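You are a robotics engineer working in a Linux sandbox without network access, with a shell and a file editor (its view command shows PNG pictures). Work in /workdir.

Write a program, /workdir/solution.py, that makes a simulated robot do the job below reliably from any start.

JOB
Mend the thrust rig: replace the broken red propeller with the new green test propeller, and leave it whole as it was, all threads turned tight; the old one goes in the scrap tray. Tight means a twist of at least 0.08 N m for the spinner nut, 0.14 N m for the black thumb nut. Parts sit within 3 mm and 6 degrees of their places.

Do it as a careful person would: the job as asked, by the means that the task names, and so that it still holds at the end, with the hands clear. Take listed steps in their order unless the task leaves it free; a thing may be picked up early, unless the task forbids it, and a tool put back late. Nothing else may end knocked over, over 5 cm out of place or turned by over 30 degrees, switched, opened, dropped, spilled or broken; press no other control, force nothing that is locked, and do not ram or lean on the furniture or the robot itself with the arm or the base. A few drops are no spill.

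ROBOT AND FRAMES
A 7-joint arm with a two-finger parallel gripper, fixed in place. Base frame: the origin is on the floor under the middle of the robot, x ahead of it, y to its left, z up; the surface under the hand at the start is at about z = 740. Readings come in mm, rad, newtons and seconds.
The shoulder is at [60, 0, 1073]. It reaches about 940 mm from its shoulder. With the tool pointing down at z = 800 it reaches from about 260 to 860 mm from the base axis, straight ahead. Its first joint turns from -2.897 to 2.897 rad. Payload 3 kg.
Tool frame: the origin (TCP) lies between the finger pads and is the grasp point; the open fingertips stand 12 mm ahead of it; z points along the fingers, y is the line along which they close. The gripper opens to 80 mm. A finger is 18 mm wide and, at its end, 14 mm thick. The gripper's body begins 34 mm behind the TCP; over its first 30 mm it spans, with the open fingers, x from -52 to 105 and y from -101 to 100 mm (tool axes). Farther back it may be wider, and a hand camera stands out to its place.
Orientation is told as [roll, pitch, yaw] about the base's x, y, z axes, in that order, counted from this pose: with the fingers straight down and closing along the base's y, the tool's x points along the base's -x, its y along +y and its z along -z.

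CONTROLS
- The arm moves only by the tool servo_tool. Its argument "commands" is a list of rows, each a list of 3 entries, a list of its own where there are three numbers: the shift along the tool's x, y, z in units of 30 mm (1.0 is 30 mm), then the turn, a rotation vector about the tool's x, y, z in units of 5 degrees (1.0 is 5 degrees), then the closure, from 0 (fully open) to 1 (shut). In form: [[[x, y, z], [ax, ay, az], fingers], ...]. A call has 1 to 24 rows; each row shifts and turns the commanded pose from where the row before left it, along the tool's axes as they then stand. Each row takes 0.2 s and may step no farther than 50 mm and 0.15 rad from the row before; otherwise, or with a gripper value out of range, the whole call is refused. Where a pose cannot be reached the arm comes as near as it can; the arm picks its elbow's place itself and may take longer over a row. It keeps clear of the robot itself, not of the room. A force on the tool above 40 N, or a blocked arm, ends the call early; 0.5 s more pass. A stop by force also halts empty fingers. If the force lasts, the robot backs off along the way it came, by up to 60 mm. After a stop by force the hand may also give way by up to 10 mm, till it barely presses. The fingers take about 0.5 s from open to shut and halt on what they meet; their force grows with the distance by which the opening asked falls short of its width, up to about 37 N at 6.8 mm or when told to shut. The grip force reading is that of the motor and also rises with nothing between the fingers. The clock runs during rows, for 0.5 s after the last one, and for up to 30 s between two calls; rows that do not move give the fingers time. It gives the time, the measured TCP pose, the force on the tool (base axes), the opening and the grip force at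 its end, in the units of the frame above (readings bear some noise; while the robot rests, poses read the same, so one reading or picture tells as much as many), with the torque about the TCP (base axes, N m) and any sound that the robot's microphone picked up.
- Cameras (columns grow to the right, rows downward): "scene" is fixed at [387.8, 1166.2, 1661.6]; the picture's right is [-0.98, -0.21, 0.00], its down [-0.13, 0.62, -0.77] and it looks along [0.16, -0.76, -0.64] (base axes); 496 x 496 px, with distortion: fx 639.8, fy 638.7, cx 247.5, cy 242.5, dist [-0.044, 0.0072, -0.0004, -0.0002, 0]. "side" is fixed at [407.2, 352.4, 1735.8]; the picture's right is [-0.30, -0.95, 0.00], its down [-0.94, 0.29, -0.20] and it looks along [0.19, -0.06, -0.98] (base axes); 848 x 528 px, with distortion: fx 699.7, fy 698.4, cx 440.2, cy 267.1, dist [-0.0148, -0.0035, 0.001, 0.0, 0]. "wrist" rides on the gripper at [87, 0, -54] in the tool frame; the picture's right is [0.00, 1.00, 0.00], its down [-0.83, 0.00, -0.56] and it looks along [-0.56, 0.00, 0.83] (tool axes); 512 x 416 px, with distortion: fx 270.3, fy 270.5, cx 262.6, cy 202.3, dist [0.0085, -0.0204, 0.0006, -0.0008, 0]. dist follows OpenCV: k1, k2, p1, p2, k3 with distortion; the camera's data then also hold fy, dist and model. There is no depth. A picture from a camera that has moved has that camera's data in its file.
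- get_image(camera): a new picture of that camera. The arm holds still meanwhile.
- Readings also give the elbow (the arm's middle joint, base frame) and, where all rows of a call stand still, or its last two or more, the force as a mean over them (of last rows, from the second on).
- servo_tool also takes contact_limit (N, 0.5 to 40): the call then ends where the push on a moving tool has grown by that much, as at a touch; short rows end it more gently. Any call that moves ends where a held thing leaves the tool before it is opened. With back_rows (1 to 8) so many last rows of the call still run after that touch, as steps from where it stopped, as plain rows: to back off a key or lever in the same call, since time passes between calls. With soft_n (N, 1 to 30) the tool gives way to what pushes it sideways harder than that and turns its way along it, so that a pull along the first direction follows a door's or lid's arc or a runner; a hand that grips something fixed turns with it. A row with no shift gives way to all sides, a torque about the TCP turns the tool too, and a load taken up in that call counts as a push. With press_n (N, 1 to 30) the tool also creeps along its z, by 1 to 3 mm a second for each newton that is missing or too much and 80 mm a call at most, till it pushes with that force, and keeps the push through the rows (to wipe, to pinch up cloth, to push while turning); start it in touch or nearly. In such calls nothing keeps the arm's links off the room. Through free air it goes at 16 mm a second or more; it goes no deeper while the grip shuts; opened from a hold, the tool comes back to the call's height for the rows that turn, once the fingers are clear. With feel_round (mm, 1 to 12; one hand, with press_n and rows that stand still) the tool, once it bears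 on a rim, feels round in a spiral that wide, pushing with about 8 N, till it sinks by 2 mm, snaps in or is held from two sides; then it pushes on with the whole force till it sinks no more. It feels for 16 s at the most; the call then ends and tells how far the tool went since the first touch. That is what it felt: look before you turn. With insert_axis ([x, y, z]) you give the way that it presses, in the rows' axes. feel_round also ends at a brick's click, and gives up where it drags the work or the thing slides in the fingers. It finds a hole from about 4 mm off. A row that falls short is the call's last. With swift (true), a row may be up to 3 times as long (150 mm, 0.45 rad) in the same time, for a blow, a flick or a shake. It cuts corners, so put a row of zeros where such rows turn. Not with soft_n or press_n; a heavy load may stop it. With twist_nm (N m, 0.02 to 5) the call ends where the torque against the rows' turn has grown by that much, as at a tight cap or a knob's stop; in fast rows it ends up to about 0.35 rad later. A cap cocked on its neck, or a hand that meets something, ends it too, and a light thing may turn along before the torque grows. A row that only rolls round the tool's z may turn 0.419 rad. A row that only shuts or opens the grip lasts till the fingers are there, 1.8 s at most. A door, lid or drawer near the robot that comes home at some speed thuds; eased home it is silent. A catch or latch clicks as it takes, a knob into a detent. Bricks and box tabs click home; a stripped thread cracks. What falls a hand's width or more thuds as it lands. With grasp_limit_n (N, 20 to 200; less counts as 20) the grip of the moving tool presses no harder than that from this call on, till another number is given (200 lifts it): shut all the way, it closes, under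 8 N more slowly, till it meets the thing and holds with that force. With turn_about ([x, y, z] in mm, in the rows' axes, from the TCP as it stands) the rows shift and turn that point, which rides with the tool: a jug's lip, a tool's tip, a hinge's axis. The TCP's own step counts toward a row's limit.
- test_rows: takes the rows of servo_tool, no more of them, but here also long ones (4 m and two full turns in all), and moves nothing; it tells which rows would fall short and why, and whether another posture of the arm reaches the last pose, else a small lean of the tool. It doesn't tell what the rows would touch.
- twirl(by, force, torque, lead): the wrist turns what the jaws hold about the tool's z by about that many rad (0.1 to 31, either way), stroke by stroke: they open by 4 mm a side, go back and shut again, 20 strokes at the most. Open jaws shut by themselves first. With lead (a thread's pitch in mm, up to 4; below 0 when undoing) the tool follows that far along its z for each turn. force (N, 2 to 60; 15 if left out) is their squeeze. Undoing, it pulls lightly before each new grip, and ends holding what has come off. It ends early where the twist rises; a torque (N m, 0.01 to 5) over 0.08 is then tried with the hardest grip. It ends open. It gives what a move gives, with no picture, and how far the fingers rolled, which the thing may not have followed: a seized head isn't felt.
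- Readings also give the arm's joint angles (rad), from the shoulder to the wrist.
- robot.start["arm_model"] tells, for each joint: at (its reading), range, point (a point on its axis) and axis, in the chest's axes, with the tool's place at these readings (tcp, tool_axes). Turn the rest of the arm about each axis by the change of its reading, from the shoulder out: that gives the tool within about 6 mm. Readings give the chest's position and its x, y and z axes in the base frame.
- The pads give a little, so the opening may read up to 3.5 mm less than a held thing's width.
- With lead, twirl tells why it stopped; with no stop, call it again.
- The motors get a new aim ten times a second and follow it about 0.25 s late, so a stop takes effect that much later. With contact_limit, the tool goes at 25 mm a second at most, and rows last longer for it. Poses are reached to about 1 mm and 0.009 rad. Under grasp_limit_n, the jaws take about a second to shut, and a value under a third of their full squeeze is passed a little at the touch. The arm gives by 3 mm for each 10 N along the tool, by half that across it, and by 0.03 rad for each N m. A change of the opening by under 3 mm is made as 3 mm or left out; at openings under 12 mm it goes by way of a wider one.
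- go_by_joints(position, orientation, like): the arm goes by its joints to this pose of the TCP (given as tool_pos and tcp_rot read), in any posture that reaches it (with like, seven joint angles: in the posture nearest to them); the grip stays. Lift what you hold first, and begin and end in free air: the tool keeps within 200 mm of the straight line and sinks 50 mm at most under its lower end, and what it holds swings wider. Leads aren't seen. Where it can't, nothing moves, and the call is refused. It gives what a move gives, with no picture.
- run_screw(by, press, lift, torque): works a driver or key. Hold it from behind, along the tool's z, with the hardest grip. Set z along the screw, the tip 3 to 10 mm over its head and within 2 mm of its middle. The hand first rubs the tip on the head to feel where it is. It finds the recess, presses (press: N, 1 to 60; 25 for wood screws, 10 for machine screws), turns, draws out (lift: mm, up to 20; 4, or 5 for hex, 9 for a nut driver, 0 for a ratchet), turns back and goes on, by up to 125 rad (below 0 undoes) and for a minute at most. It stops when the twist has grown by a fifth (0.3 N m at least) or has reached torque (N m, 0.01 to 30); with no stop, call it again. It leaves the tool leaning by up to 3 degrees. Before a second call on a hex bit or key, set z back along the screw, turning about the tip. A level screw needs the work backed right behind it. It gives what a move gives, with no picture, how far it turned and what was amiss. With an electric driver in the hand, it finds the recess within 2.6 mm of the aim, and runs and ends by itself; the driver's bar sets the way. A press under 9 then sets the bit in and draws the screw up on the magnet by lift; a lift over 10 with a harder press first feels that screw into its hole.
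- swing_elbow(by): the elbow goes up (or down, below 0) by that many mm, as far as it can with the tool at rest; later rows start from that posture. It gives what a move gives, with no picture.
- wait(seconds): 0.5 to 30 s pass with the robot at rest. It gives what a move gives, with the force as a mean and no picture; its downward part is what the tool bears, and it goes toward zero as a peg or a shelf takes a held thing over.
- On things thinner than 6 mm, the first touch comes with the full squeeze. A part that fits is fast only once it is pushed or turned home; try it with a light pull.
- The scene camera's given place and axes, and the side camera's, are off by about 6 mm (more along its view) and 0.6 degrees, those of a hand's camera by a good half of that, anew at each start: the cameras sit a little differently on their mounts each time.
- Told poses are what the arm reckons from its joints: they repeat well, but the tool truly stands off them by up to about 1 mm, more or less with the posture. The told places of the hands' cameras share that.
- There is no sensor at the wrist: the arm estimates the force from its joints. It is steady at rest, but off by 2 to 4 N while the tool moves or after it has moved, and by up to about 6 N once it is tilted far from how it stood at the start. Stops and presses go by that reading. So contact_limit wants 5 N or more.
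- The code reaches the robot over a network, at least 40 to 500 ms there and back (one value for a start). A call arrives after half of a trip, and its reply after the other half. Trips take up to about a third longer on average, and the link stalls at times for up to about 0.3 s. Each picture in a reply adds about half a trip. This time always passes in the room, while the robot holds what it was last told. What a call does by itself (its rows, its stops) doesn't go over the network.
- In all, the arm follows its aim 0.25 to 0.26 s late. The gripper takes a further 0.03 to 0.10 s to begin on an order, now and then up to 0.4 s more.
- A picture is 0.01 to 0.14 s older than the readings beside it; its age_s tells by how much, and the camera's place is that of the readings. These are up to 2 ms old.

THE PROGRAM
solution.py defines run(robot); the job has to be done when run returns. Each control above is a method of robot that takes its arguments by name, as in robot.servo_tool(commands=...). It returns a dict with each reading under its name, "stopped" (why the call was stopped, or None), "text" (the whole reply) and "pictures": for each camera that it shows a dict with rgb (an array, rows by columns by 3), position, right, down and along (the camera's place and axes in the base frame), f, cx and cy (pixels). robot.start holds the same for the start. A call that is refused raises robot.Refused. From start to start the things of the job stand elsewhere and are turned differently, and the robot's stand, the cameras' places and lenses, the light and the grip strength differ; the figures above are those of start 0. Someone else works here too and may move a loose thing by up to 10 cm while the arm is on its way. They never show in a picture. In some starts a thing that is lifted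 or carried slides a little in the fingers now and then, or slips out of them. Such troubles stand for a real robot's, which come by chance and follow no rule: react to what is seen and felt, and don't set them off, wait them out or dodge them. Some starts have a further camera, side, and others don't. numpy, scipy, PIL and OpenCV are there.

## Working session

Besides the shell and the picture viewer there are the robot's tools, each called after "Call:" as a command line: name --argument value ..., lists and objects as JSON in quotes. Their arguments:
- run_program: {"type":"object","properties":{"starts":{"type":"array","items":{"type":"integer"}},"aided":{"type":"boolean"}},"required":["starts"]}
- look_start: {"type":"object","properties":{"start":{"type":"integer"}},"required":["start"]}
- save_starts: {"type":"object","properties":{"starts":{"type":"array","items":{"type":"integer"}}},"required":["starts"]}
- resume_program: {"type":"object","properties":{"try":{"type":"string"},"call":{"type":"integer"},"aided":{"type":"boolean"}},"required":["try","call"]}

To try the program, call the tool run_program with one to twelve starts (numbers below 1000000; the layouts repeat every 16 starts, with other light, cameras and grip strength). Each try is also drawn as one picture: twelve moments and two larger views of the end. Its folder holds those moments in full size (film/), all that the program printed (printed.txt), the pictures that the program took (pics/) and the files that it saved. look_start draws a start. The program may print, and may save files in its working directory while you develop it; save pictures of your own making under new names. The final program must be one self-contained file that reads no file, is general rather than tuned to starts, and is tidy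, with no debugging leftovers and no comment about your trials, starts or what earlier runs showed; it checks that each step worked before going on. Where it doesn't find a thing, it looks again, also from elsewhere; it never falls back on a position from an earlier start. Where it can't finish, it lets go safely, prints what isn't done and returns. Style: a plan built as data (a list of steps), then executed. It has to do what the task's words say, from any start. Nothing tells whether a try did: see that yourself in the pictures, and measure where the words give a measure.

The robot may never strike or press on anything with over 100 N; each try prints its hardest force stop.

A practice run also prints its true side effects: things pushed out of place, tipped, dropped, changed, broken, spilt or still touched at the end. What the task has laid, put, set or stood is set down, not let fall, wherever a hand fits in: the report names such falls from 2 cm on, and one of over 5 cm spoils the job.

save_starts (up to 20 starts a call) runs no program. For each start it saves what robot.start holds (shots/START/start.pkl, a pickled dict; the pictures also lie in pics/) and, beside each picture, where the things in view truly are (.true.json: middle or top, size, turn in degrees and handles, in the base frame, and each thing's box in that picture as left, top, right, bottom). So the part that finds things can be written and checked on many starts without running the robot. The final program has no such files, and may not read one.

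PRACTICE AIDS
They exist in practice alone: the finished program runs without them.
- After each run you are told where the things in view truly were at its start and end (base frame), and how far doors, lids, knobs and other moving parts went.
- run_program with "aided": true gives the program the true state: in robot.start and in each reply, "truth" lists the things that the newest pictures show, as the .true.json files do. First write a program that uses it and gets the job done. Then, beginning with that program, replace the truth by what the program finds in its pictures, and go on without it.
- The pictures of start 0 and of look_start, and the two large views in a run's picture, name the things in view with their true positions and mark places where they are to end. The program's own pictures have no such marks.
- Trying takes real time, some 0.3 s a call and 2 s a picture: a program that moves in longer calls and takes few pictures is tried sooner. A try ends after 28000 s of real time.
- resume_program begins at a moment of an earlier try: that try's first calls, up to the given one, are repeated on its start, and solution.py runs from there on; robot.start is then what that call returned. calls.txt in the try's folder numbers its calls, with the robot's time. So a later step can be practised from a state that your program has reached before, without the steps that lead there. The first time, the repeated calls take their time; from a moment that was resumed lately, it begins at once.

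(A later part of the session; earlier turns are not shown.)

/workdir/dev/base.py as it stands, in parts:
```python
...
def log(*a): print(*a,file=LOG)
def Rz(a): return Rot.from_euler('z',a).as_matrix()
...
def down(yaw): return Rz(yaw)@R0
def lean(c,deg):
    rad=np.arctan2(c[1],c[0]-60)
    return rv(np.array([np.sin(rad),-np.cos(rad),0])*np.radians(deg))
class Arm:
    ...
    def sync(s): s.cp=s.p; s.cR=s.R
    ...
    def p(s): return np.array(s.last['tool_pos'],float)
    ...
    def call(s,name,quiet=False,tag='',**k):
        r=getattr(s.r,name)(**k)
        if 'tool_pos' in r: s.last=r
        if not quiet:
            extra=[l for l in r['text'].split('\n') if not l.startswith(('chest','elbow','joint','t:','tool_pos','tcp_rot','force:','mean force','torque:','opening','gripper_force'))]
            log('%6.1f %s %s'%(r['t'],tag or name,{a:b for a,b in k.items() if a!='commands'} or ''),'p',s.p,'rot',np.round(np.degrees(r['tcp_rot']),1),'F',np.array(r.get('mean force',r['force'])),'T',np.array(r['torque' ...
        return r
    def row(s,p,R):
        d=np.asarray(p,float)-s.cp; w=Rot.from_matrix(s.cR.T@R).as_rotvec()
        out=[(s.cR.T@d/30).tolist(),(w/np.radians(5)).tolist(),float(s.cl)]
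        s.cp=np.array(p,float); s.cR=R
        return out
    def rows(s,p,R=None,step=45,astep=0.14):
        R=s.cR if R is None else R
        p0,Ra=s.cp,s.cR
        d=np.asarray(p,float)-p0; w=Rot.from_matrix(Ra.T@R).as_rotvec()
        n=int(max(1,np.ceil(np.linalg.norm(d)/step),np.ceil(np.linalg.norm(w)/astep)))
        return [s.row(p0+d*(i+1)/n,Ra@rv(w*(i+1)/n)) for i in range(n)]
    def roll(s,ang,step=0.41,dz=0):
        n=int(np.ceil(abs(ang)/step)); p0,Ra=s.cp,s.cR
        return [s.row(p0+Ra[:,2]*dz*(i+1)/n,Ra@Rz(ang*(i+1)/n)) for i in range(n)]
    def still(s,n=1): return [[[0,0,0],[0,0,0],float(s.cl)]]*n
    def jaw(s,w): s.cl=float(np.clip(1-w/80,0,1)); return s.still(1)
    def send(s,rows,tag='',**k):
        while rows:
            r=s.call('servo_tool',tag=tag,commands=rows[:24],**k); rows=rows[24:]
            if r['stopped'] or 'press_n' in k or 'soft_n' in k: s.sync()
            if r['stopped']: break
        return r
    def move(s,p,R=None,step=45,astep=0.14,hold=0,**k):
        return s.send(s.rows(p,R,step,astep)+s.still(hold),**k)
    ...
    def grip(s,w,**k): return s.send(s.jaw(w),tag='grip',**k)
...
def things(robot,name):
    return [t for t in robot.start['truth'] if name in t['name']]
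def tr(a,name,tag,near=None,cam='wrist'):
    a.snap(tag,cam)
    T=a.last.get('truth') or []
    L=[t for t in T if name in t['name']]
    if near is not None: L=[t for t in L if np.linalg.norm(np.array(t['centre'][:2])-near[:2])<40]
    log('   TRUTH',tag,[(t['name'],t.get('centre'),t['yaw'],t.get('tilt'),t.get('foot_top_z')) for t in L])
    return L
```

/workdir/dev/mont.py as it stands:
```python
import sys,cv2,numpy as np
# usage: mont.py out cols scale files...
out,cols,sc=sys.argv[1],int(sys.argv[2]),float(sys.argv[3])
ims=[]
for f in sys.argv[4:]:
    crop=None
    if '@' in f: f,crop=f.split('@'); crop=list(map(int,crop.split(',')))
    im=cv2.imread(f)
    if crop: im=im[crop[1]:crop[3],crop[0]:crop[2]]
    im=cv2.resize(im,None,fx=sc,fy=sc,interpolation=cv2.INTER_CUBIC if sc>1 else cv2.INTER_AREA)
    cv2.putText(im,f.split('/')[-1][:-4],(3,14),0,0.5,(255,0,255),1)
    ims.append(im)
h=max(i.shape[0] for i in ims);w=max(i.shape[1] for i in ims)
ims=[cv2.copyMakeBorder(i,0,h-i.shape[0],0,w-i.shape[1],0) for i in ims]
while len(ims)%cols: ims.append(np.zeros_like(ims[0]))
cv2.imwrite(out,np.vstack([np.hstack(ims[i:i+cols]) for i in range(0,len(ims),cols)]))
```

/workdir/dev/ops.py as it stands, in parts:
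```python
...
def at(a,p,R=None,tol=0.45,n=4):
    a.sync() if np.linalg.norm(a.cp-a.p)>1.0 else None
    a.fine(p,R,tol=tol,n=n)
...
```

```bash
cd /workdir; for d in $(ls -d runs/* | tail -1); do echo $d; grep -E "TRUTH|pull|touch|stopped|grip" $d/log.txt | cut -c1-200; done
```

```text
runs/007_start0
 375.2 grip {'grasp_limit_n': 20} p [540.   95.7 771.7] rot [  0.1   0.1 101.9] F [-0.28 -1.69 -0.22] T [ 0.22 -0.05  0.13] op 14.4 g 18.1 j7 -1.246 
   TRUTH green_lift [('green test propeller', [540.0, 96.0, 779.0], -78.0, 0, [774.0, 783.0])]
   TRUTH green_over [('green test propeller', [626.0, 411.0, 852.0], -145.0, 0, [847.0, 856.0])]
 389.8 touch [2.5, 0] {'contact_limit': 6} p [627.5 412.1 835.1] rot [-0.2 -0.1 35.1] F [-0.9  0.   1.3] T [ 0.07 -0.15  0.2 ] op 14.4 g 18.4 j7 0.208 stopped in row 10: the force on the tool changed 
   TRUTH green_t [('green test propeller', [628.0, 412.0, 826.0], -145.0, 0, [821.0, 831.0])]
 398.9 touch [0, 1.8] {'contact_limit': 6} p [624.8 413.9 835.2] rot [ 0.2  0.  35.2] F [-0.3  0.4  1. ] T [-0.04 -0.07  0.18] op 14.4 g 18.6 j7 0.202 stopped in row 12: the force on the tool changed 
   TRUTH green_t [('green test propeller', [626.0, 414.0, 826.0], -145.0, 0, [822.0, 831.0])]
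 406.4 touch [-1.5, 0] {'contact_limit': 6} p [623.9 412.2 819.9] rot [-0.2  0.  35.2] F [ 0.1 -0.3  4.6] T [ 0.09 -0.21  0.28] op 14.4 g 18.6 j7 0.213 
 407.4 touch [-1.5, 0] {'contact_limit': 6} p [623.9 412.2 819.9] rot [-0.2  0.  35.2] F [-1.6 -1.5  8.4] T [ 0.08 -0.18  0.3 ] op 14.4 g 18.8 j7 0.213 
   TRUTH green_t [('green test propeller', [624.0, 412.0, 811.0], -145.0, 0, [806.0, 815.0])]
 417.9 touch [0, -1.2] {'contact_limit': 6} p [624.6 411.5 820. ] rot [-0.2  0.1 35.2] F [-1.7 -0.2  4.2] T [ 0.07 -0.11  0.23] op 14.4 g 18.7 j7 0.208 
 418.9 touch [0, -1.2] {'contact_limit': 6} p [624.8 411.5 820. ] rot [-0.2  0.  35.3] F [-3.  -0.2  7.6] T [ 0.07 -0.1   0.23] op 14.4 g 18.4 j7 0.206 
   TRUTH green_t [('green test propeller', [625.0, 412.0, 811.0], -145.0, 0, [806.0, 816.0])]
 431.8 touch [0, 0] {'contact_limit': 6} p [624.8 411.7 819.9] rot [-0.2  0.2 35.2] F [-1.2  0.5  1.8] T [ 0.04 -0.19  0.25] op 14.4 g 18.7 j7 0.206 stopped in row 24: the force on the tool changed by
   TRUTH green_t [('green test propeller', [626.0, 412.0, 811.0], -145.0, 0, [806.0, 816.0])]
 432.9 grip  p [624.7 411.7 819.9] rot [-0.2  0.2 35.2] F [-0.99  0.58  1.37] T [ 0.04 -0.17  0.26] op 26.4 g 0.1 j7 0.206 
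   TRUTH green_on [('green test propeller', [626.0, 412.0, 811.0], -145.0, 0, [806.0, 815.0])]
 441.3 grip {'grasp_limit_n': 20} p [434.6 301.6 753.4] rot [0.1 0.  0. ] F [-0.49  0.48  0.93] T [-0.09 -0.19  0.1 ] op 14.8 g 17.8 j7 0.929 
   TRUTH spin_lift [('spinner nut', [435.0, 301.0, 766.0], -70.0, 0, [756.0, 777.0])]
 453.4 touch [2.5, 0] {'contact_limit': 6} p [628.2 412.3 835.2] rot [   0.     0.1 -122.3] F [0.6 1.4 1.2] T [-0.13  0.02  0.19] op 14.4 g 17.1 j7 -3.079 stopped in row 12: the force on the tool chan
   TRUTH spin_t [('spinner nut', [628.0, 412.0, 832.0], 168.0, 0, [822.0, 843.0])]
 459.1 touch [0, 1.8] {'contact_limit': 6} p [625.3 412.7 834.4] rot [   0.     0.1 -121.8] F [0.7 0.1 1.1] T [-0.06 -0.03  0.22] op 14.4 g 16.9 j7 -3.081 stopped in row 10: the force on the tool chan
   TRUTH spin_t [('spinner nut', [625.0, 412.0, 831.0], 170.0, 0, [821.0, 842.0])]
 464.9 touch [-1.5, 0] {'contact_limit': 6} p [623.1 411.7 835.6] rot [  -0.1    0.1 -121.8] F [-0.8  1.   1.4] T [-0.17 -0.16  0.21] op 14.4 g 17.0 j7 -3.079 stopped in row 9: the force on the tool c
   TRUTH spin_t [('spinner nut', [623.0, 411.0, 832.0], 170.0, 0, [822.0, 843.0])]
 470.6 touch [0, 0] {'contact_limit': 6} p [625.  412.7 834.6] rot [  -0.1    0.1 -121.8] F [-0.9  0.7 -0.4] T [-0.09 -0.24  0.11] op 14.4 g 17.1 j7 -3.082 stopped in row 10: the force on the tool cha
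   TRUTH spin_t [('spinner nut', [625.0, 412.0, 831.0], 170.0, 0, [820.0, 842.0])]
```

```bash
cd /workdir; tail -2 runs/007_start0/calls.txt; cat > dev/e7.py <<'EOF'
def run(robot):
    a=Arm(robot)
    c=np.array([625,412,0.])
    a.send(a.rows(a.cp-UP*1.2)+a.still(2),tag='press')
    R=a.cR
    for i in range(9):
        r=a.send(a.roll(5.3,dz=0.67),tag='on',twist_nm=0.2)
        tr(a,'spinner','s%d'%i)
        if r['stopped']: break
        if i==0:
            z=a.cp.copy()
            a.send(a.rows(z+UP*4,step=1)+a.still(2),tag='pull')
            a.send(a.rows(z))
        z=a.p[2]
        a.send(a.jaw(24)+a.roll(-5.3),tag='back'); a.sync()
        at(a,c+UP*(833.8-0.67*(i+1)),R,tol=0.7,n=2)
        a.grip(0,grasp_limit_n=20)
    a.send(a.jaw(24)+a.roll(-3-a.j7),tag='back'); a.sync()
    at(a,c+UP*829.3,tol=0.5,n=3)
    tr(a,'spinner','t')
    a.grip(0,grasp_limit_n=20)
    for i in range(8):
        a.send(a.roll(0.06)+a.still(2),tag='tight'); tr(a,'spinner','t%d'%i)
    a.grip(24);a.grip(0,grasp_limit_n=200)
    for i in range(12):
        a.send(a.roll(0.1)+a.still(2),tag='tight'); tr(a,'spinner','u%d'%i)
    a.grip(24); a.move(a.cp+UP*30);tr(a,'e','end')
EOF
cat dev/base.py dev/ops.py dev/e7.py > solution.py
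```

```text
311 470.6 s servo_tool
312 470.6 s get_image
```

Call:
resume_program --try "007_start0" --call 312 --aided true

```text
start 0: the program ran to its end; ended at 590 s after 101 calls; force stops 1, the hardest at 40 N; side effects: none; picture: runs/008_start0/film.png
truly, at the start (base frame, mm): green test propeller middle [540.0, 96.0, 762.0], turned -78.0 degrees; propeller guard middle [625.0, 412.0, 850.0], turned -90.0 degrees; spinner nut middle [625.0, 412.0, 826.0], turned -90.0 degrees; black thumb nut middle [625.0, 330.0, 850.0], turned -90.0 degrees; black thumb nut middle [625.0, 494.0, 850.0], turned -90.0 degrees; broken red propeller middle [634.0, 418.0, 811.0], turned -145.0 degrees; scrap tray top [686.0, 221.0, 744.0], turned 92.0 degrees; propeller peg middle [540.0, 96.0, 753.0], turned -78.0 degrees
truly, at the end (base frame, mm): green test propeller middle [626.0, 412.0, 811.0], turned -145.0 degrees; propeller guard middle [450.0, 432.0, 751.0], turned -90.0 degrees; spinner nut middle [625.0, 412.0, 826.0], turned 164.0 degrees; black thumb nut middle [494.0, 322.0, 746.0], turned -54.0 degrees; black thumb nut middle [494.0, 550.0, 746.0], turned -62.0 degrees; broken red propeller middle [685.0, 232.0, 748.0], turned -90.0 degrees; scrap tray top [686.0, 221.0, 744.0], turned 92.0 degrees; scrap tray middle [686.0, 221.0, 755.0], turned 92.0 degrees; timer cover middle [698.0, 642.0, 758.0], turned 0.0 degrees; timer battery middle [550.0, 640.0, 751.0], turned -82.0 degrees; thrust rig leaflet middle [899.0, 291.0, 873.0], turned -97.0 degrees; propeller peg middle [540.0, 96.0, 753.0], turned -78.0 degrees
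```

```bash
cd /workdir; for d in $(ls -d runs/* | tail -1); do echo $d; grep -vE "fine|servo_tool|back|limit_n': 20}" $d/log.txt | sed -e "s/\[('spinner nut', //" | cut -c1-230; done
```

```text
runs/008_start0
 471.6 press  p [625.4 413.1 836.8] rot [   0.3    0.2 -121.9] F [-4.03  0.42  2.52] T [-0.03 -0.12  0.09] op 14.8 g 17.6 j7 -3.07 stops so far: 1, the hardest at 40 N
 475.9 on {'twist_nm': 0.2} p [624.7 412.7 835.3] rot [  0.    0.  -65.7] F [-8.6 -3.7  3.5] T [ 0.06 -0.21  0.15] op 14.8 g 17.9 j7 1.787 stops so far: 1, the hardest at 40 N
   TRUTH s0 [625.0, 412.0, 830.0], -135.0, 0, [820.0, 841.0])]
 477.9 pull  p [624.7 412.7 835.3] rot [ -0.1   0.  -65.6] F [-5.88 -1.88 -3.49] T [ 0.13 -0.19  0.16] op 14.8 g 17.9 j7 1.785 stops so far: 1, the hardest at 40 N
 490.4 on {'twist_nm': 0.2} p [624.9 411.9 832.1] rot [  0.2  -0.2 -65.6] F [-0.5  0.2  0.6] T [-0.09 -0.31  0.22] op 15.2 g 16.9 j7 1.78 stops so far: 1, the hardest at 40 N
   TRUTH s1 [625.0, 412.0, 830.0], -80.0, 0, [819.0, 840.0])]
 502.3 on {'twist_nm': 0.2} p [624.8 412.2 832. ] rot [  0.1  -0.2 -66.5] F [ 0.2 -0.1  1.8] T [0.02 0.02 0.13] op 15.2 g 17.7 j7 1.799 stops so far: 1, the hardest at 40 N
   TRUTH s2 [625.0, 412.0, 829.0], -25.0, 0, [818.0, 839.0])]
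 511.9 on {'twist_nm': 0.2} p [624.5 413.  830.5] rot [  0.3  -0.3 -66.5] F [-1.8  4.2 -0.7] T [ 0.12 -0.25  0.12] op 14.4 g 18.6 j7 1.805 stops so far: 1, the hardest at 40 N
   TRUTH s3 [625.0, 412.0, 828.0], 44.0, 0, [818.0, 839.0])]
 522.2 on {'twist_nm': 0.2} p [625.1 412.1 830.6] rot [  0.1   0.  -66.3] F [-0.6  0.6  0.2] T [-0.01 -0.03  0.14] op 15.2 g 18.4 j7 1.796 stops so far: 1, the hardest at 40 N
   TRUTH s4 [625.0, 412.0, 828.0], 100.0, 0, [817.0, 838.0])]
 531.3 on {'twist_nm': 0.2} p [625.1 412.  829.4] rot [  0.4  -0.3 -66.3] F [-0.1  0.7  0.2] T [ 0.02 -0.07  0.15] op 15.2 g 17.4 j7 1.799 stops so far: 1, the hardest at 40 N
   TRUTH s5 [625.0, 412.0, 827.0], 156.0, 0, [816.0, 837.0])]
 543.0 on {'twist_nm': 0.2} p [625.1 412.1 828.7] rot [  0.   -0.2 -66.5] F [-2.2 -2.  -0.3] T [-0.03 -0.23  0.13] op 14.8 g 17.4 j7 1.815 stops so far: 1, the hardest at 40 N
   TRUTH s6 [625.0, 412.0, 826.0], -138.0, 0, [816.0, 837.0])]
 552.1 on {'twist_nm': 0.2} p [625.2 412.3 828.4] rot [  0.   -0.2 174.1] F [ 0.3 -1.6  0.6] T [ 0.14 -0.09  0.22] op 15.6 g 19.0 j7 -2.019 stops so far: 1, the hardest at 40 N | stopped in row 5: the torque grew by the amount ask
   TRUTH s7 [625.0, 412.0, 826.0], 171.0, 0, [816.0, 837.0])]
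   TRUTH t [625.0, 412.0, 826.0], 171.0, 0, [816.0, 837.0])]
 560.5 tight  p [625.  412.5 829.5] rot [  -0.1   -0.3 -132.9] F [0.33 2.81 2.03] T [ 0.08 -0.13  0.21] op 15.2 g 17.9 j7 -2.897 stops so far: 1, the hardest at 40 N
   TRUTH t0 [625.0, 412.0, 826.0], 171.0, 0, [816.0, 837.0])]
 561.8 tight  p [624.8 412.3 829.5] rot [  -0.2   -0.4 -136.2] F [-0.49  0.04  0.82] T [ 0.04 -0.18  0.22] op 15.2 g 19.4 j7 -2.843 stops so far: 1, the hardest at 40 N
   TRUTH t1 [625.0, 412.0, 826.0], 171.0, 0, [816.0, 837.0])]
 563.1 tight  p [624.7 412.3 829.5] rot [  -0.2   -0.3 -139.6] F [-0.02  1.   -0.12] T [-0.09 -0.13  0.15] op 15.2 g 18.9 j7 -2.787 stops so far: 1, the hardest at 40 N
   TRUTH t2 [625.0, 412.0, 826.0], 171.0, 0, [816.0, 837.0])]
 564.5 tight  p [624.7 412.3 829.5] rot [  -0.2   -0.3 -143. ] F [-0.03  1.61 -0.21] T [-0.11 -0.12  0.16] op 15.2 g 19.0 j7 -2.731 stops so far: 1, the hardest at 40 N
   TRUTH t3 [625.0, 412.0, 826.0], 171.0, 0, [816.0, 837.0])]
 565.9 tight  p [624.7 412.3 829.5] rot [  -0.1   -0.3 -146.6] F [-0.77 -0.14  0.04] T [ 0.08 -0.24  0.12] op 15.2 g 19.2 j7 -2.672 stops so far: 1, the hardest at 40 N
   TRUTH t4 [625.0, 412.0, 826.0], 171.0, 0, [816.0, 837.0])]
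 567.3 tight  p [624.7 412.3 829.5] rot [  -0.1   -0.3 -150.1] F [-0.22 -1.    0.32] T [ 0.08 -0.29  0.12] op 15.2 g 19.0 j7 -2.616 stops so far: 1, the hardest at 40 N
   TRUTH t5 [625.0, 412.0, 826.0], 171.0, 0, [816.0, 837.0])]
 568.6 tight  p [624.6 412.3 829.5] rot [  -0.1   -0.4 -153.7] F [-1.78 -0.06 -0.06] T [ 0.08 -0.32  0.12] op 15.2 g 18.1 j7 -2.557 stops so far: 1, the hardest at 40 N
   TRUTH t6 [625.0, 412.0, 826.0], 171.0, 0, [816.0, 837.0])]
 569.9 tight  p [624.7 412.3 829.5] rot [  -0.1   -0.3 -157.1] F [-0.51  0.34 -0.57] T [ 0.03 -0.13  0.17] op 15.2 g 18.0 j7 -2.491 stops so far: 1, the hardest at 40 N
   TRUTH t7 [625.0, 412.0, 826.0], 171.0, 0, [816.0, 837.0])]
 571.1 grip  p [624.7 412.3 829.5] rot [   0.    -0.3 -157.1] F [ 0.1   0.58 -0.56] T [-0.02 -0.09  0.17] op 24.0 g 0.0 j7 -2.491 stops so far: 1, the hardest at 40 N
 572.1 grip {'grasp_limit_n': 200} p [624.7 412.3 829.5] rot [   0.    -0.3 -157.1] F [ 0.21  0.72 -0.51] T [-0.01 -0.1   0.15] op 14.8 g 37.0 j7 -2.491 stops so far: 1, the hardest at 40 N
 573.3 tight  p [624.6 412.3 829.4] rot [   0.    -0.4 -162.7] F [0.84 0.66 0.3 ] T [-0.01 -0.15  0.08] op 14.4 g 36.8 j7 -2.4 stops so far: 1, the hardest at 40 N
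   TRUTH u0 [625.0, 412.0, 826.0], 171.0, 0, [816.0, 837.0])]
 574.6 tight  p [624.6 412.3 829.4] rot [  -0.1   -0.4 -168.3] F [1.3  1.08 0.02] T [0.03 0.08 0.06] op 14.4 g 36.5 j7 -2.309 stops so far: 1, the hardest at 40 N
   TRUTH u1 [625.0, 412.0, 826.0], 167.0, 0, [816.0, 837.0])]
 576.0 tight  p [624.6 412.4 829.4] rot [  -0.1   -0.3 -174.2] F [ 0.12  0.36 -0.13] T [-0.07 -0.2   0.15] op 14.4 g 37.1 j7 -2.213 stops so far: 1, the hardest at 40 N
   TRUTH u2 [625.0, 412.0, 826.0], 164.0, 0, [816.0, 837.0])]
 577.3 tight  p [624.7 412.4 829.4] rot [  -0.1   -0.3 -179.7] F [ 1.32  0.05 -0.6 ] T [ 0.02 -0.07  0.28] op 14.8 g 37.1 j7 -2.122 stops so far: 1, the hardest at 40 N
   TRUTH u3 [625.0, 412.0, 826.0], 164.0, 0, [816.0, 837.0])]
 578.6 tight  p [624.5 412.4 829.4] rot [ -0.1  -0.4 174.6] F [ 0.85 -0.88 -0.02] T [0.12 0.02 0.25] op 14.8 g 36.9 j7 -2.032 stops so far: 1, the hardest at 40 N
   TRUTH u4 [625.0, 412.0, 826.0], 164.0, 0, [816.0, 837.0])]
 580.0 tight  p [624.5 412.4 829.4] rot [  0.2  -0.3 168.6] F [-2.08  2.36  0.35] T [ 0.02 -0.04  0.22] op 15.2 g 37.5 j7 -1.934 stops so far: 1, the hardest at 40 N
   TRUTH u5 [625.0, 412.0, 826.0], 164.0, 0, [816.0, 837.0])]
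 581.3 tight  p [624.6 412.5 829.4] rot [ -0.1  -0.4 163. ] F [ 0.18  1.57 -0.14] T [0.11 0.   0.26] op 15.2 g 37.5 j7 -1.843 stops so far: 1, the hardest at 40 N
   TRUTH u6 [625.0, 412.0, 826.0], 164.0, 0, [816.0, 837.0])]
 582.7 tight  p [625.  412.3 829.4] rot [ -0.2  -0.4 157.4] F [ 0.13  2.99 -0.57] T [ 0.07 -0.07  0.05] op 15.2 g 37.2 j7 -1.754 stops so far: 1, the hardest at 40 N
   TRUTH u7 [625.0, 412.0, 826.0], 164.0, 0, [816.0, 837.0])]
 584.0 tight  p [625.5 412.  829.4] rot [  0.   -0.2 151.4] F [-1.29 -1.17 -0.22] T [ 0.12 -0.21  0.01] op 14.8 g 37.0 j7 -1.656 stops so far: 1, the hardest at 40 N
   TRUTH u8 [625.0, 412.0, 826.0], 164.0, 0, [816.0, 837.0])]
 585.4 tight  p [625.  412.3 829.4] rot [  0.1  -0.2 145.5] F [-0.36  0.53  1.15] T [-0.02 -0.06  0.09] op 14.8 g 36.9 j7 -1.562 stops so far: 1, the hardest at 40 N
   TRUTH u9 [625.0, 412.0, 826.0], 164.0, 0, [816.0, 837.0])]
 586.7 tight  p [625.4 411.8 829.4] rot [  0.   -0.3 139.9] F [-0.6  -0.49 -0.43] T [ 0.03 -0.07  0.31] op 14.4 g 37.3 j7 -1.473 stops so far: 1, the hardest at 40 N
   TRUTH u10 [625.0, 412.0, 826.0], 164.0, 0, [816.0, 837.0])]
 588.1 tight  p [625.4 411.7 829.4] rot [  0.   -0.3 134.5] F [-0.08 -0.97 -0.74] T [ 0.09 -0.05  0.45] op 14.4 g 37.5 j7 -1.386 stops so far: 1, the hardest at 40 N
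   TRUTH u11 [625.0, 412.0, 826.0], 164.0, 0, [816.0, 837.0])]
 589.2 grip  p [625.4 411.8 829.5] rot [  0.   -0.3 134. ] F [ 0.25 -0.54 -0.71] T [0.12 0.   0.24] op 24.8 g 0.1 j7 -1.379 stops so far: 1, the hardest at 40 N
   TRUTH end [('green test propeller', [626.0, 412.0, 811.0], -145.0, 0, [806.0, 815.0]), ('propeller guard', [450.0, 432.0, 751.0], -90.0, 0, [740.0, 762.0]), ('spinner nut', [625.0, 412.0, 826.0], 164.0, 0, [816.0, 837.0]), ('br
```

```bash
cd /workdir; sed -n '310,316p' runs/008_start0/calls.txt; cat > dev/e8.py <<'EOF'
def run(robot):
    a=Arm(robot)
    log(robot.start['text'])
    c=np.array([625,412,0.])
    a.call('wait',seconds=1); log(a.last['text'])
    for i in range(4):
        a.send(a.rows(a.cp-UP*0.4)+a.still(2),tag='press')
    tr(a,'spinner','s')
    a.call('twirl',by=31,lead=0.8,force=15,torque=0.2)
    tr(a,'spinner','s')
    a.call('twirl',by=31,lead=0.8,force=15,torque=0.2)
    tr(a,'spinner','s')
    for tq in (0.15,0.25,0.35,0.5):
        a.call('twirl',by=1.5,lead=0.8,force=30,torque=tq)
        tr(a,'spinner','s')
EOF
cat dev/base.py dev/ops.py dev/e8.py > solution.py
```

```text
310 467.7 s servo_tool
311 470.2 s servo_tool
312 470.3 s get_image
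313 471.6 s servo_tool
314 475.9 s servo_tool
315 476.0 s get_image
316 477.9 s servo_tool
```

Call:
resume_program --try "007_start0" --call 312 --aided true

```text
start 0: the program ran to its end; ended at 689 s after 18 calls; force stops 0; side effects: none; picture: runs/009_start0/film.png
truly, at the start (base frame, mm): green test propeller middle [540.0, 96.0, 762.0], turned -78.0 degrees; propeller guard middle [625.0, 412.0, 850.0], turned -90.0 degrees; spinner nut middle [625.0, 412.0, 826.0], turned -90.0 degrees; black thumb nut middle [625.0, 330.0, 850.0], turned -90.0 degrees; black thumb nut middle [625.0, 494.0, 850.0], turned -90.0 degrees; broken red propeller middle [634.0, 418.0, 811.0], turned -145.0 degrees; scrap tray top [686.0, 221.0, 744.0], turned 92.0 degrees; propeller peg middle [540.0, 96.0, 753.0], turned -78.0 degrees
truly, at the end (base frame, mm): green test propeller middle [626.0, 412.0, 811.0], turned -145.0 degrees; propeller guard middle [450.0, 432.0, 751.0], turned -90.0 degrees; spinner nut middle [625.0, 412.0, 826.0], turned 164.0 degrees; black thumb nut middle [494.0, 322.0, 746.0], turned -54.0 degrees; black thumb nut middle [494.0, 550.0, 746.0], turned -62.0 degrees; broken red propeller middle [685.0, 232.0, 748.0], turned -90.0 degrees; scrap tray top [686.0, 221.0, 744.0], turned 92.0 degrees; scrap tray middle [686.0, 221.0, 755.0], turned 92.0 degrees; timer cover middle [698.0, 642.0, 758.0], turned 0.0 degrees; timer battery middle [550.0, 640.0, 751.0], turned -82.0 degrees; thrust rig leaflet middle [899.0, 291.0, 873.0], turned -97.0 degrees; propeller peg middle [540.0, 96.0, 753.0], turned -78.0 degrees; yellow receiver card middle [712.0, 848.0, 763.0], turned -90.0 degrees
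```

```bash
cd /workdir; for d in $(ls -d runs/* | tail -1); do echo $d; grep -vE "^(chest|elbow|joint)" $d/log.txt | sed -e "s/\[('spinner nut', //" | cut -c1-430; done
```

```text
runs/009_start0
taken
 471.9 wait {'seconds': 1} p [625.2 413.  836.7] rot [   0.3    0.2 -122. ] F [-3.59  0.56  0.67] T [-0.03 -0.17  0.07] op 14.8 g 17.8 j7 -3.07 stops so far: 1, the hardest at 40 N
t: 471.9
tool_pos: [625.2, 413.0, 836.7]
tcp_rot: [0.005, 0.003, -2.129]
force: [-3.5, 1.0, 0.5]
mean force: [-3.59, 0.56, 0.67]
torque: [-0.03, -0.17, 0.07]
opening: 14.8
gripper_force: 17.8
stops so far: 1, the hardest at 40 N
 473.1 press  p [625.2 413.  836.7] rot [   0.3    0.2 -122. ] F [-3.52  0.95  0.53] T [-0.03 -0.15  0.06] op 14.8 g 17.8 j7 -3.07 stops so far: 1, the hardest at 40 N
 474.3 press  p [625.2 413.  836.7] rot [   0.3    0.2 -121.9] F [-4.1   0.38  2.43] T [-0.03 -0.14  0.09] op 14.8 g 17.8 j7 -3.07 stops so far: 1, the hardest at 40 N
 475.5 press  p [625.2 413.  836.7] rot [   0.3    0.2 -121.9] F [-4.06  0.36  2.44] T [-0.02 -0.15  0.1 ] op 14.8 g 18.0 j7 -3.07 stops so far: 1, the hardest at 40 N
 476.7 press  p [625.2 413.  836.7] rot [   0.3    0.2 -121.9] F [-4.06  0.36  2.44] T [-0.03 -0.16  0.09] op 14.8 g 18.2 j7 -3.07 stops so far: 1, the hardest at 40 N
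   TRUTH s [625.0, 412.0, 831.0], 167.0, 0, [820.0, 842.0])]
 536.9 twirl {'by': 31, 'lead': 0.8, 'force': 15, 'torque': 0.2} p [624.8 412.6 832.6] rot [  0.   -0.4 -72.6] F [-0.89 -0.37 -0.4 ] T [ 0.06 -0.24  0.18] op 24.4 g 0.0 j7 1.819 stops so far: 1, the hardest at 40 N | fingers rolled: 21.118 | strokes: 7
   TRUTH s [625.0, 412.0, 828.0], 38.0, 0, [818.0, 839.0])]
 613.3 twirl {'by': 31, 'lead': 0.8, 'force': 15, 'torque': 0.2} p [625.8 412.4 830.6] rot [ 0.1  0.3 -5. ] F [-0.02 -0.37  0.08] T [ 0.   -0.04  0.08] op 24.0 g 0.1 j7 0.738 stops so far: 1, the hardest at 40 N | fingers rolled: 18.71 | strokes: 8
   TRUTH s [625.0, 412.0, 826.0], 164.0, 0, [816.0, 837.0])]
 628.9 twirl {'by': 1.5, 'lead': 0.8, 'force': 30, 'torque': 0.15} p [625.4 411.7 830.5] rot [  0.1   0.1 -40.2] F [ 0.04  0.21 -0.39] T [-0.1  -0.12  0.15] op 24.8 g 0.1 j7 1.29 stops so far: 1, the hardest at 40 N | fingers rolled: 1.03 | strokes: 2 | stopped: the twist at the wrist rose to the torque asked for
   TRUTH s [625.0, 412.0, 826.0], 164.0, 0, [816.0, 837.0])]
 654.8 twirl {'by': 1.5, 'lead': 0.8, 'force': 30, 'torque': 0.25} p [625.2 411.7 830.4] rot [  0.    0.1 -66.6] F [0.77 1.16 0.18] T [-0.11  0.03  0.27] op 24.0 g 0.0 j7 1.705 stops so far: 1, the hardest at 40 N | fingers rolled: 1.501 | strokes: 3
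   TRUTH s [625.0, 412.0, 826.0], 164.0, 0, [816.0, 837.0])]
 675.0 twirl {'by': 1.5, 'lead': 0.8, 'force': 30, 'torque': 0.35} p [624.8 412.5 830.4] rot [  0.   -0.1 -32.3] F [ 0.55  1.34 -0.73] T [-0.13 -0.01  0.11] op 24.8 g 0.1 j7 1.171 stops so far: 1, the hardest at 40 N | fingers rolled: 1.501 | strokes: 2
   TRUTH s [625.0, 412.0, 826.0], 164.0, 0, [816.0, 837.0])]
 688.8 twirl {'by': 1.5, 'lead': 0.8, 'force': 30, 'torque': 0.5} p [624.8 412.7 830.2] rot [  0.    0.1 -58.4] F [-0.73  0.33 -0.53] T [-0.03 -0.13  0.17] op 24.0 g 0.0 j7 1.578 stops so far: 1, the hardest at 40 N | fingers rolled: 1.501 | strokes: 2
   TRUTH s [625.0, 412.0, 826.0], 164.0, 0, [816.0, 837.0])]
```

```bash
cd /workdir
cat > dev/e9.py <<'EOF'
def run(robot):
    a=Arm(robot)
    T=things(robot,'thumb')
    c=np.array(max(T,key=lambda t:t['centre'][1])['centre']); base=c-UP*6
    r=np.hypot(c[0]-60,c[1]); th=max(0,(r-804.5)/3.7); log('lean',th)
    rad=np.arctan2(c[1],c[0]-60)
    L=lean(c,th); ax=L@UP
    a.move([600,400,950],down(0)); a.grip(29)
    Rflat=L@down(rad+np.pi)      # closing axis level
    a.move(c+UP*60,L@down(0)); a.send(a.roll(1.85-a.j7)); R=a.cR
    a.move(c+ax*25)
    for i in range(12):
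        at(a,c+ax*8.2+UP*0.67*i,R,tol=0.7,n=2)
        a.grip(0,grasp_limit_n=20 if i else 200)
        a.send(a.roll(-5.3,dz=-0.67),tag='undo')
        if i>=5:
            z=a.cp.copy(); z0=a.p[2]
            a.send(a.rows(z+UP*3,step=1)+a.still(2),tag='pull')
            tr(a,'thumb','p%d'%i,c)
            if a.p[2]-z0>1.8: break
            a.send(a.rows(z))
        a.send(a.jaw(29)+a.roll(5.3),tag='back'); a.sync()
    a.move(a.cp+UP*20,step=5); tr(a,'thumb','up',c)
    park=np.array([c[0]-140,c[1]-60])
    a.move(np.r_[park,900]); a.move(np.r_[park,763]); a.move(np.r_[park,745],step=1,contact_limit=5,tag='touch')
    a.grip(34); a.move(a.cp+UP*40); 
    a.send(a.roll(0.6-a.j7)); a.move(a.cp,down(rad))
    n=np.array(tr(a,'thumb','put',park)[0]['centre'])
    R=L@down(rad)
    a.move(n+ax*30,R); at(a,n+ax*8.2,R); a.grip(0,grasp_limit_n=20); tr(a,'thumb','g',n)
    a.move(a.cp+UP*15); tr(a,'thumb','g2',n); a.move(np.r_[a.cp[:2],900]); a.move(c+ax*8.2+UP*25); at(a,c+ax*8.2+UP*13,R)
    tr(a,'thumb','over',c)
    a.move(a.cp-UP*14,step=0.7,contact_limit=5,tag='touch'); tr(a,'thumb','touch',c)
    a.send(a.rows(a.cp-UP*1)+a.still(2),tag='press'); tr(a,'thumb','press',c)
    z=a.cp.copy(); z0=a.p[2]
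    a.send(a.rows(z+UP*3.5,step=1)+a.still(2),tag='pull'); tr(a,'thumb','pull',c); a.send(a.rows(z))
    piv=a.cp-ax*8.2; off=a.cp-piv; Ra=a.cR
    a.send([a.row(piv+Rz(-t)@off,Rz(-t)@Ra) for t in np.linspace(0.1,0.5,5)],tag='cone'); tr(a,'thumb','cone',c)
    z=a.cp.copy(); z0=a.p[2]
    a.send(a.rows(z+UP*3.5,step=1)+a.still(2),tag='pull'); tr(a,'thumb','pull2',c); a.send(a.rows(z))
    a.send(a.jaw(29)); a.move(c+ax*8.2+UP*4.8,R); a.send(a.roll(-3.4-a.j7)); R=a.cR; tr(a,'thumb','open',c)
    for i in range(8):
        at(a,c+ax*8.2+UP*max(0,4.8-0.67*i),R,tol=0.7,n=2)
        a.grip(0,grasp_limit_n=20)
        a.send(a.roll(5.3,dz=0.67*(i<7)),tag='on'); tr(a,'thumb','on%d'%i,c)
        a.send(a.jaw(29)+a.roll(-5.3),tag='back'); a.sync()
    for tq in (0.15,0.2,0.25,0.3):
        at(a,c+ax*8.2,L@down(rad+0.8),tol=0.7,n=2)
        a.call('twirl',by=1.5,lead=0.8,force=30,torque=tq); a.sync(); a.cl=1-a.last['opening']/80
        tr(a,'thumb','tq',c)
    a.move(a.cp+UP*30)
EOF
cat dev/base.py dev/ops.py dev/e9.py > solution.py
```

```text
(no output)
```

Call:
run_program --starts '[0,2,3]' --aided true

```text
start 0: the program ran to its end; ended at 262 s after 146 calls; force stops 2, the hardest at 46 N; side effects: none; picture: runs/010_start0/film.png
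truly, at the start (base frame, mm): green test propeller middle [540.0, 96.0, 762.0], turned -78.0 degrees; propeller guard middle [625.0, 412.0, 850.0], turned -90.0 degrees; spinner nut middle [625.0, 412.0, 826.0], turned -90.0 degrees; black thumb nut middle [625.0, 330.0, 850.0], turned -90.0 degrees; black thumb nut middle [625.0, 494.0, 850.0], turned -90.0 degrees; broken red propeller middle [634.0, 418.0, 811.0], turned -145.0 degrees; scrap tray top [686.0, 221.0, 744.0], turned 92.0 degrees; propeller peg middle [540.0, 96.0, 753.0], turned -78.0 degrees
truly, at the end (base frame, mm): green test propeller middle [540.0, 96.0, 762.0], turned -78.0 degrees; propeller guard middle [625.0, 412.0, 850.0], turned -90.0 degrees; black thumb nut middle [625.0, 330.0, 850.0], turned -90.0 degrees; black thumb nut middle [625.0, 494.0, 850.0], turned 121.0 degrees; broken red propeller middle [634.0, 418.0, 811.0], turned -145.0 degrees; scrap tray top [686.0, 221.0, 744.0], turned 92.0 degrees; timer cover middle [698.0, 642.0, 758.0], turned 0.0 degrees; timer battery middle [550.0, 640.0, 751.0], turned -82.0 degrees; scrap tray middle [686.0, 221.0, 755.0], turned 92.0 degrees; thrust rig leaflet middle [899.0, 291.0, 873.0], turned -97.0 degrees; yellow receiver card middle [712.0, 848.0, 763.0], turned -90.0 degrees; propeller peg middle [540.0, 96.0, 753.0], turned -78.0 degrees

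start 2: the program crashed; ended at 150 s after 76 calls; force stops 6, the hardest at 52 N; side effects: none; picture: runs/010_start2/film.png
truly, at the start (base frame, mm): green test propeller middle [630.0, 231.0, 762.0], turned -81.0 degrees; propeller guard middle [725.0, 412.0, 850.0], turned -90.0 degrees; spinner nut middle [725.0, 412.0, 826.0], turned -90.0 degrees; black thumb nut middle [725.0, 330.0, 850.0], turned -90.0 degrees; black thumb nut middle [725.0, 494.0, 850.0], turned -90.0 degrees; broken red propeller middle [734.0, 418.0, 811.0], turned -145.0 degrees; scrap tray top [790.0, 90.0, 744.0], turned -90.0 degrees
truly, at the end (base frame, mm): green test propeller middle [630.0, 231.0, 762.0], turned -81.0 degrees; propeller guard middle [725.0, 412.0, 850.0], turned -90.0 degrees; spinner nut middle [725.0, 412.0, 826.0], turned -90.0 degrees; black thumb nut middle [725.0, 330.0, 850.0], turned -89.0 degrees; black thumb nut middle [630.0, 477.0, 746.0], turned 177.0 degrees; broken red propeller middle [734.0, 418.0, 811.0], turned -145.0 degrees; scrap tray top [790.0, 90.0, 744.0], turned -90.0 degrees; timer battery middle [650.0, 640.0, 751.0], turned -82.0 degrees; propeller peg middle [630.0, 231.0, 753.0], turned -81.0 degrees; timer cover middle [798.0, 642.0, 758.0], turned 0.0 degrees; thrust rig leaflet middle [991.0, 320.0, 873.0], turned -83.0 degrees; scrap tray middle [790.0, 90.0, 755.0], turned -90.0 degrees
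Traceback (most recent call last):
  File "solution.py", line 150, in run
    n=np.array(tr(a,'thumb','put',park)[0]['centre'])
               ~~~~~~~~~~~~~~~~~~~~~~~~^^^
IndexError: list index out of range

start 3: the program ran to its end; ended at 253 s after 160 calls; force stops 18, the hardest at 60 N; side effects: none; picture: runs/010_start3/film.png
truly, at the start (base frame, mm): green test propeller middle [508.0, 259.0, 762.0], turned -116.0 degrees; propeller guard middle [675.0, 462.0, 850.0], turned -90.0 degrees; spinner nut middle [675.0, 462.0, 826.0], turned -90.0 degrees; black thumb nut middle [675.0, 380.0, 850.0], turned -90.0 degrees; black thumb nut middle [675.0, 544.0, 850.0], turned -90.0 degrees; broken red propeller middle [684.0, 468.0, 811.0], turned -145.0 degrees; scrap tray top [740.0, 140.0, 744.0], turned -90.0 degrees; propeller peg middle [508.0, 259.0, 753.0], turned -116.0 degrees
truly, at the end (base frame, mm): green test propeller middle [508.0, 259.0, 762.0], turned -116.0 degrees; propeller guard middle [675.0, 462.0, 850.0], turned -90.0 degrees; spinner nut middle [675.0, 462.0, 826.0], turned -90.0 degrees; black thumb nut middle [675.0, 380.0, 850.0], turned -89.0 degrees; black thumb nut middle [675.0, 544.0, 850.0], turned 144.0 degrees; broken red propeller middle [684.0, 468.0, 811.0], turned -145.0 degrees; scrap tray top [740.0, 140.0, 744.0], turned -90.0 degrees; timer battery middle [600.0, 690.0, 751.0], turned -82.0 degrees; timer cover middle [748.0, 692.0, 758.0], turned 0.0 degrees; propeller peg middle [508.0, 259.0, 753.0], turned -116.0 degrees; thrust rig leaflet middle [963.0, 384.0, 873.0], turned -85.0 degrees; yellow receiver card middle [762.0, 898.0, 763.0], turned -90.0 degrees; scrap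 tray middle [740.0, 140.0, 755.0], turned -90.0 degrees
```

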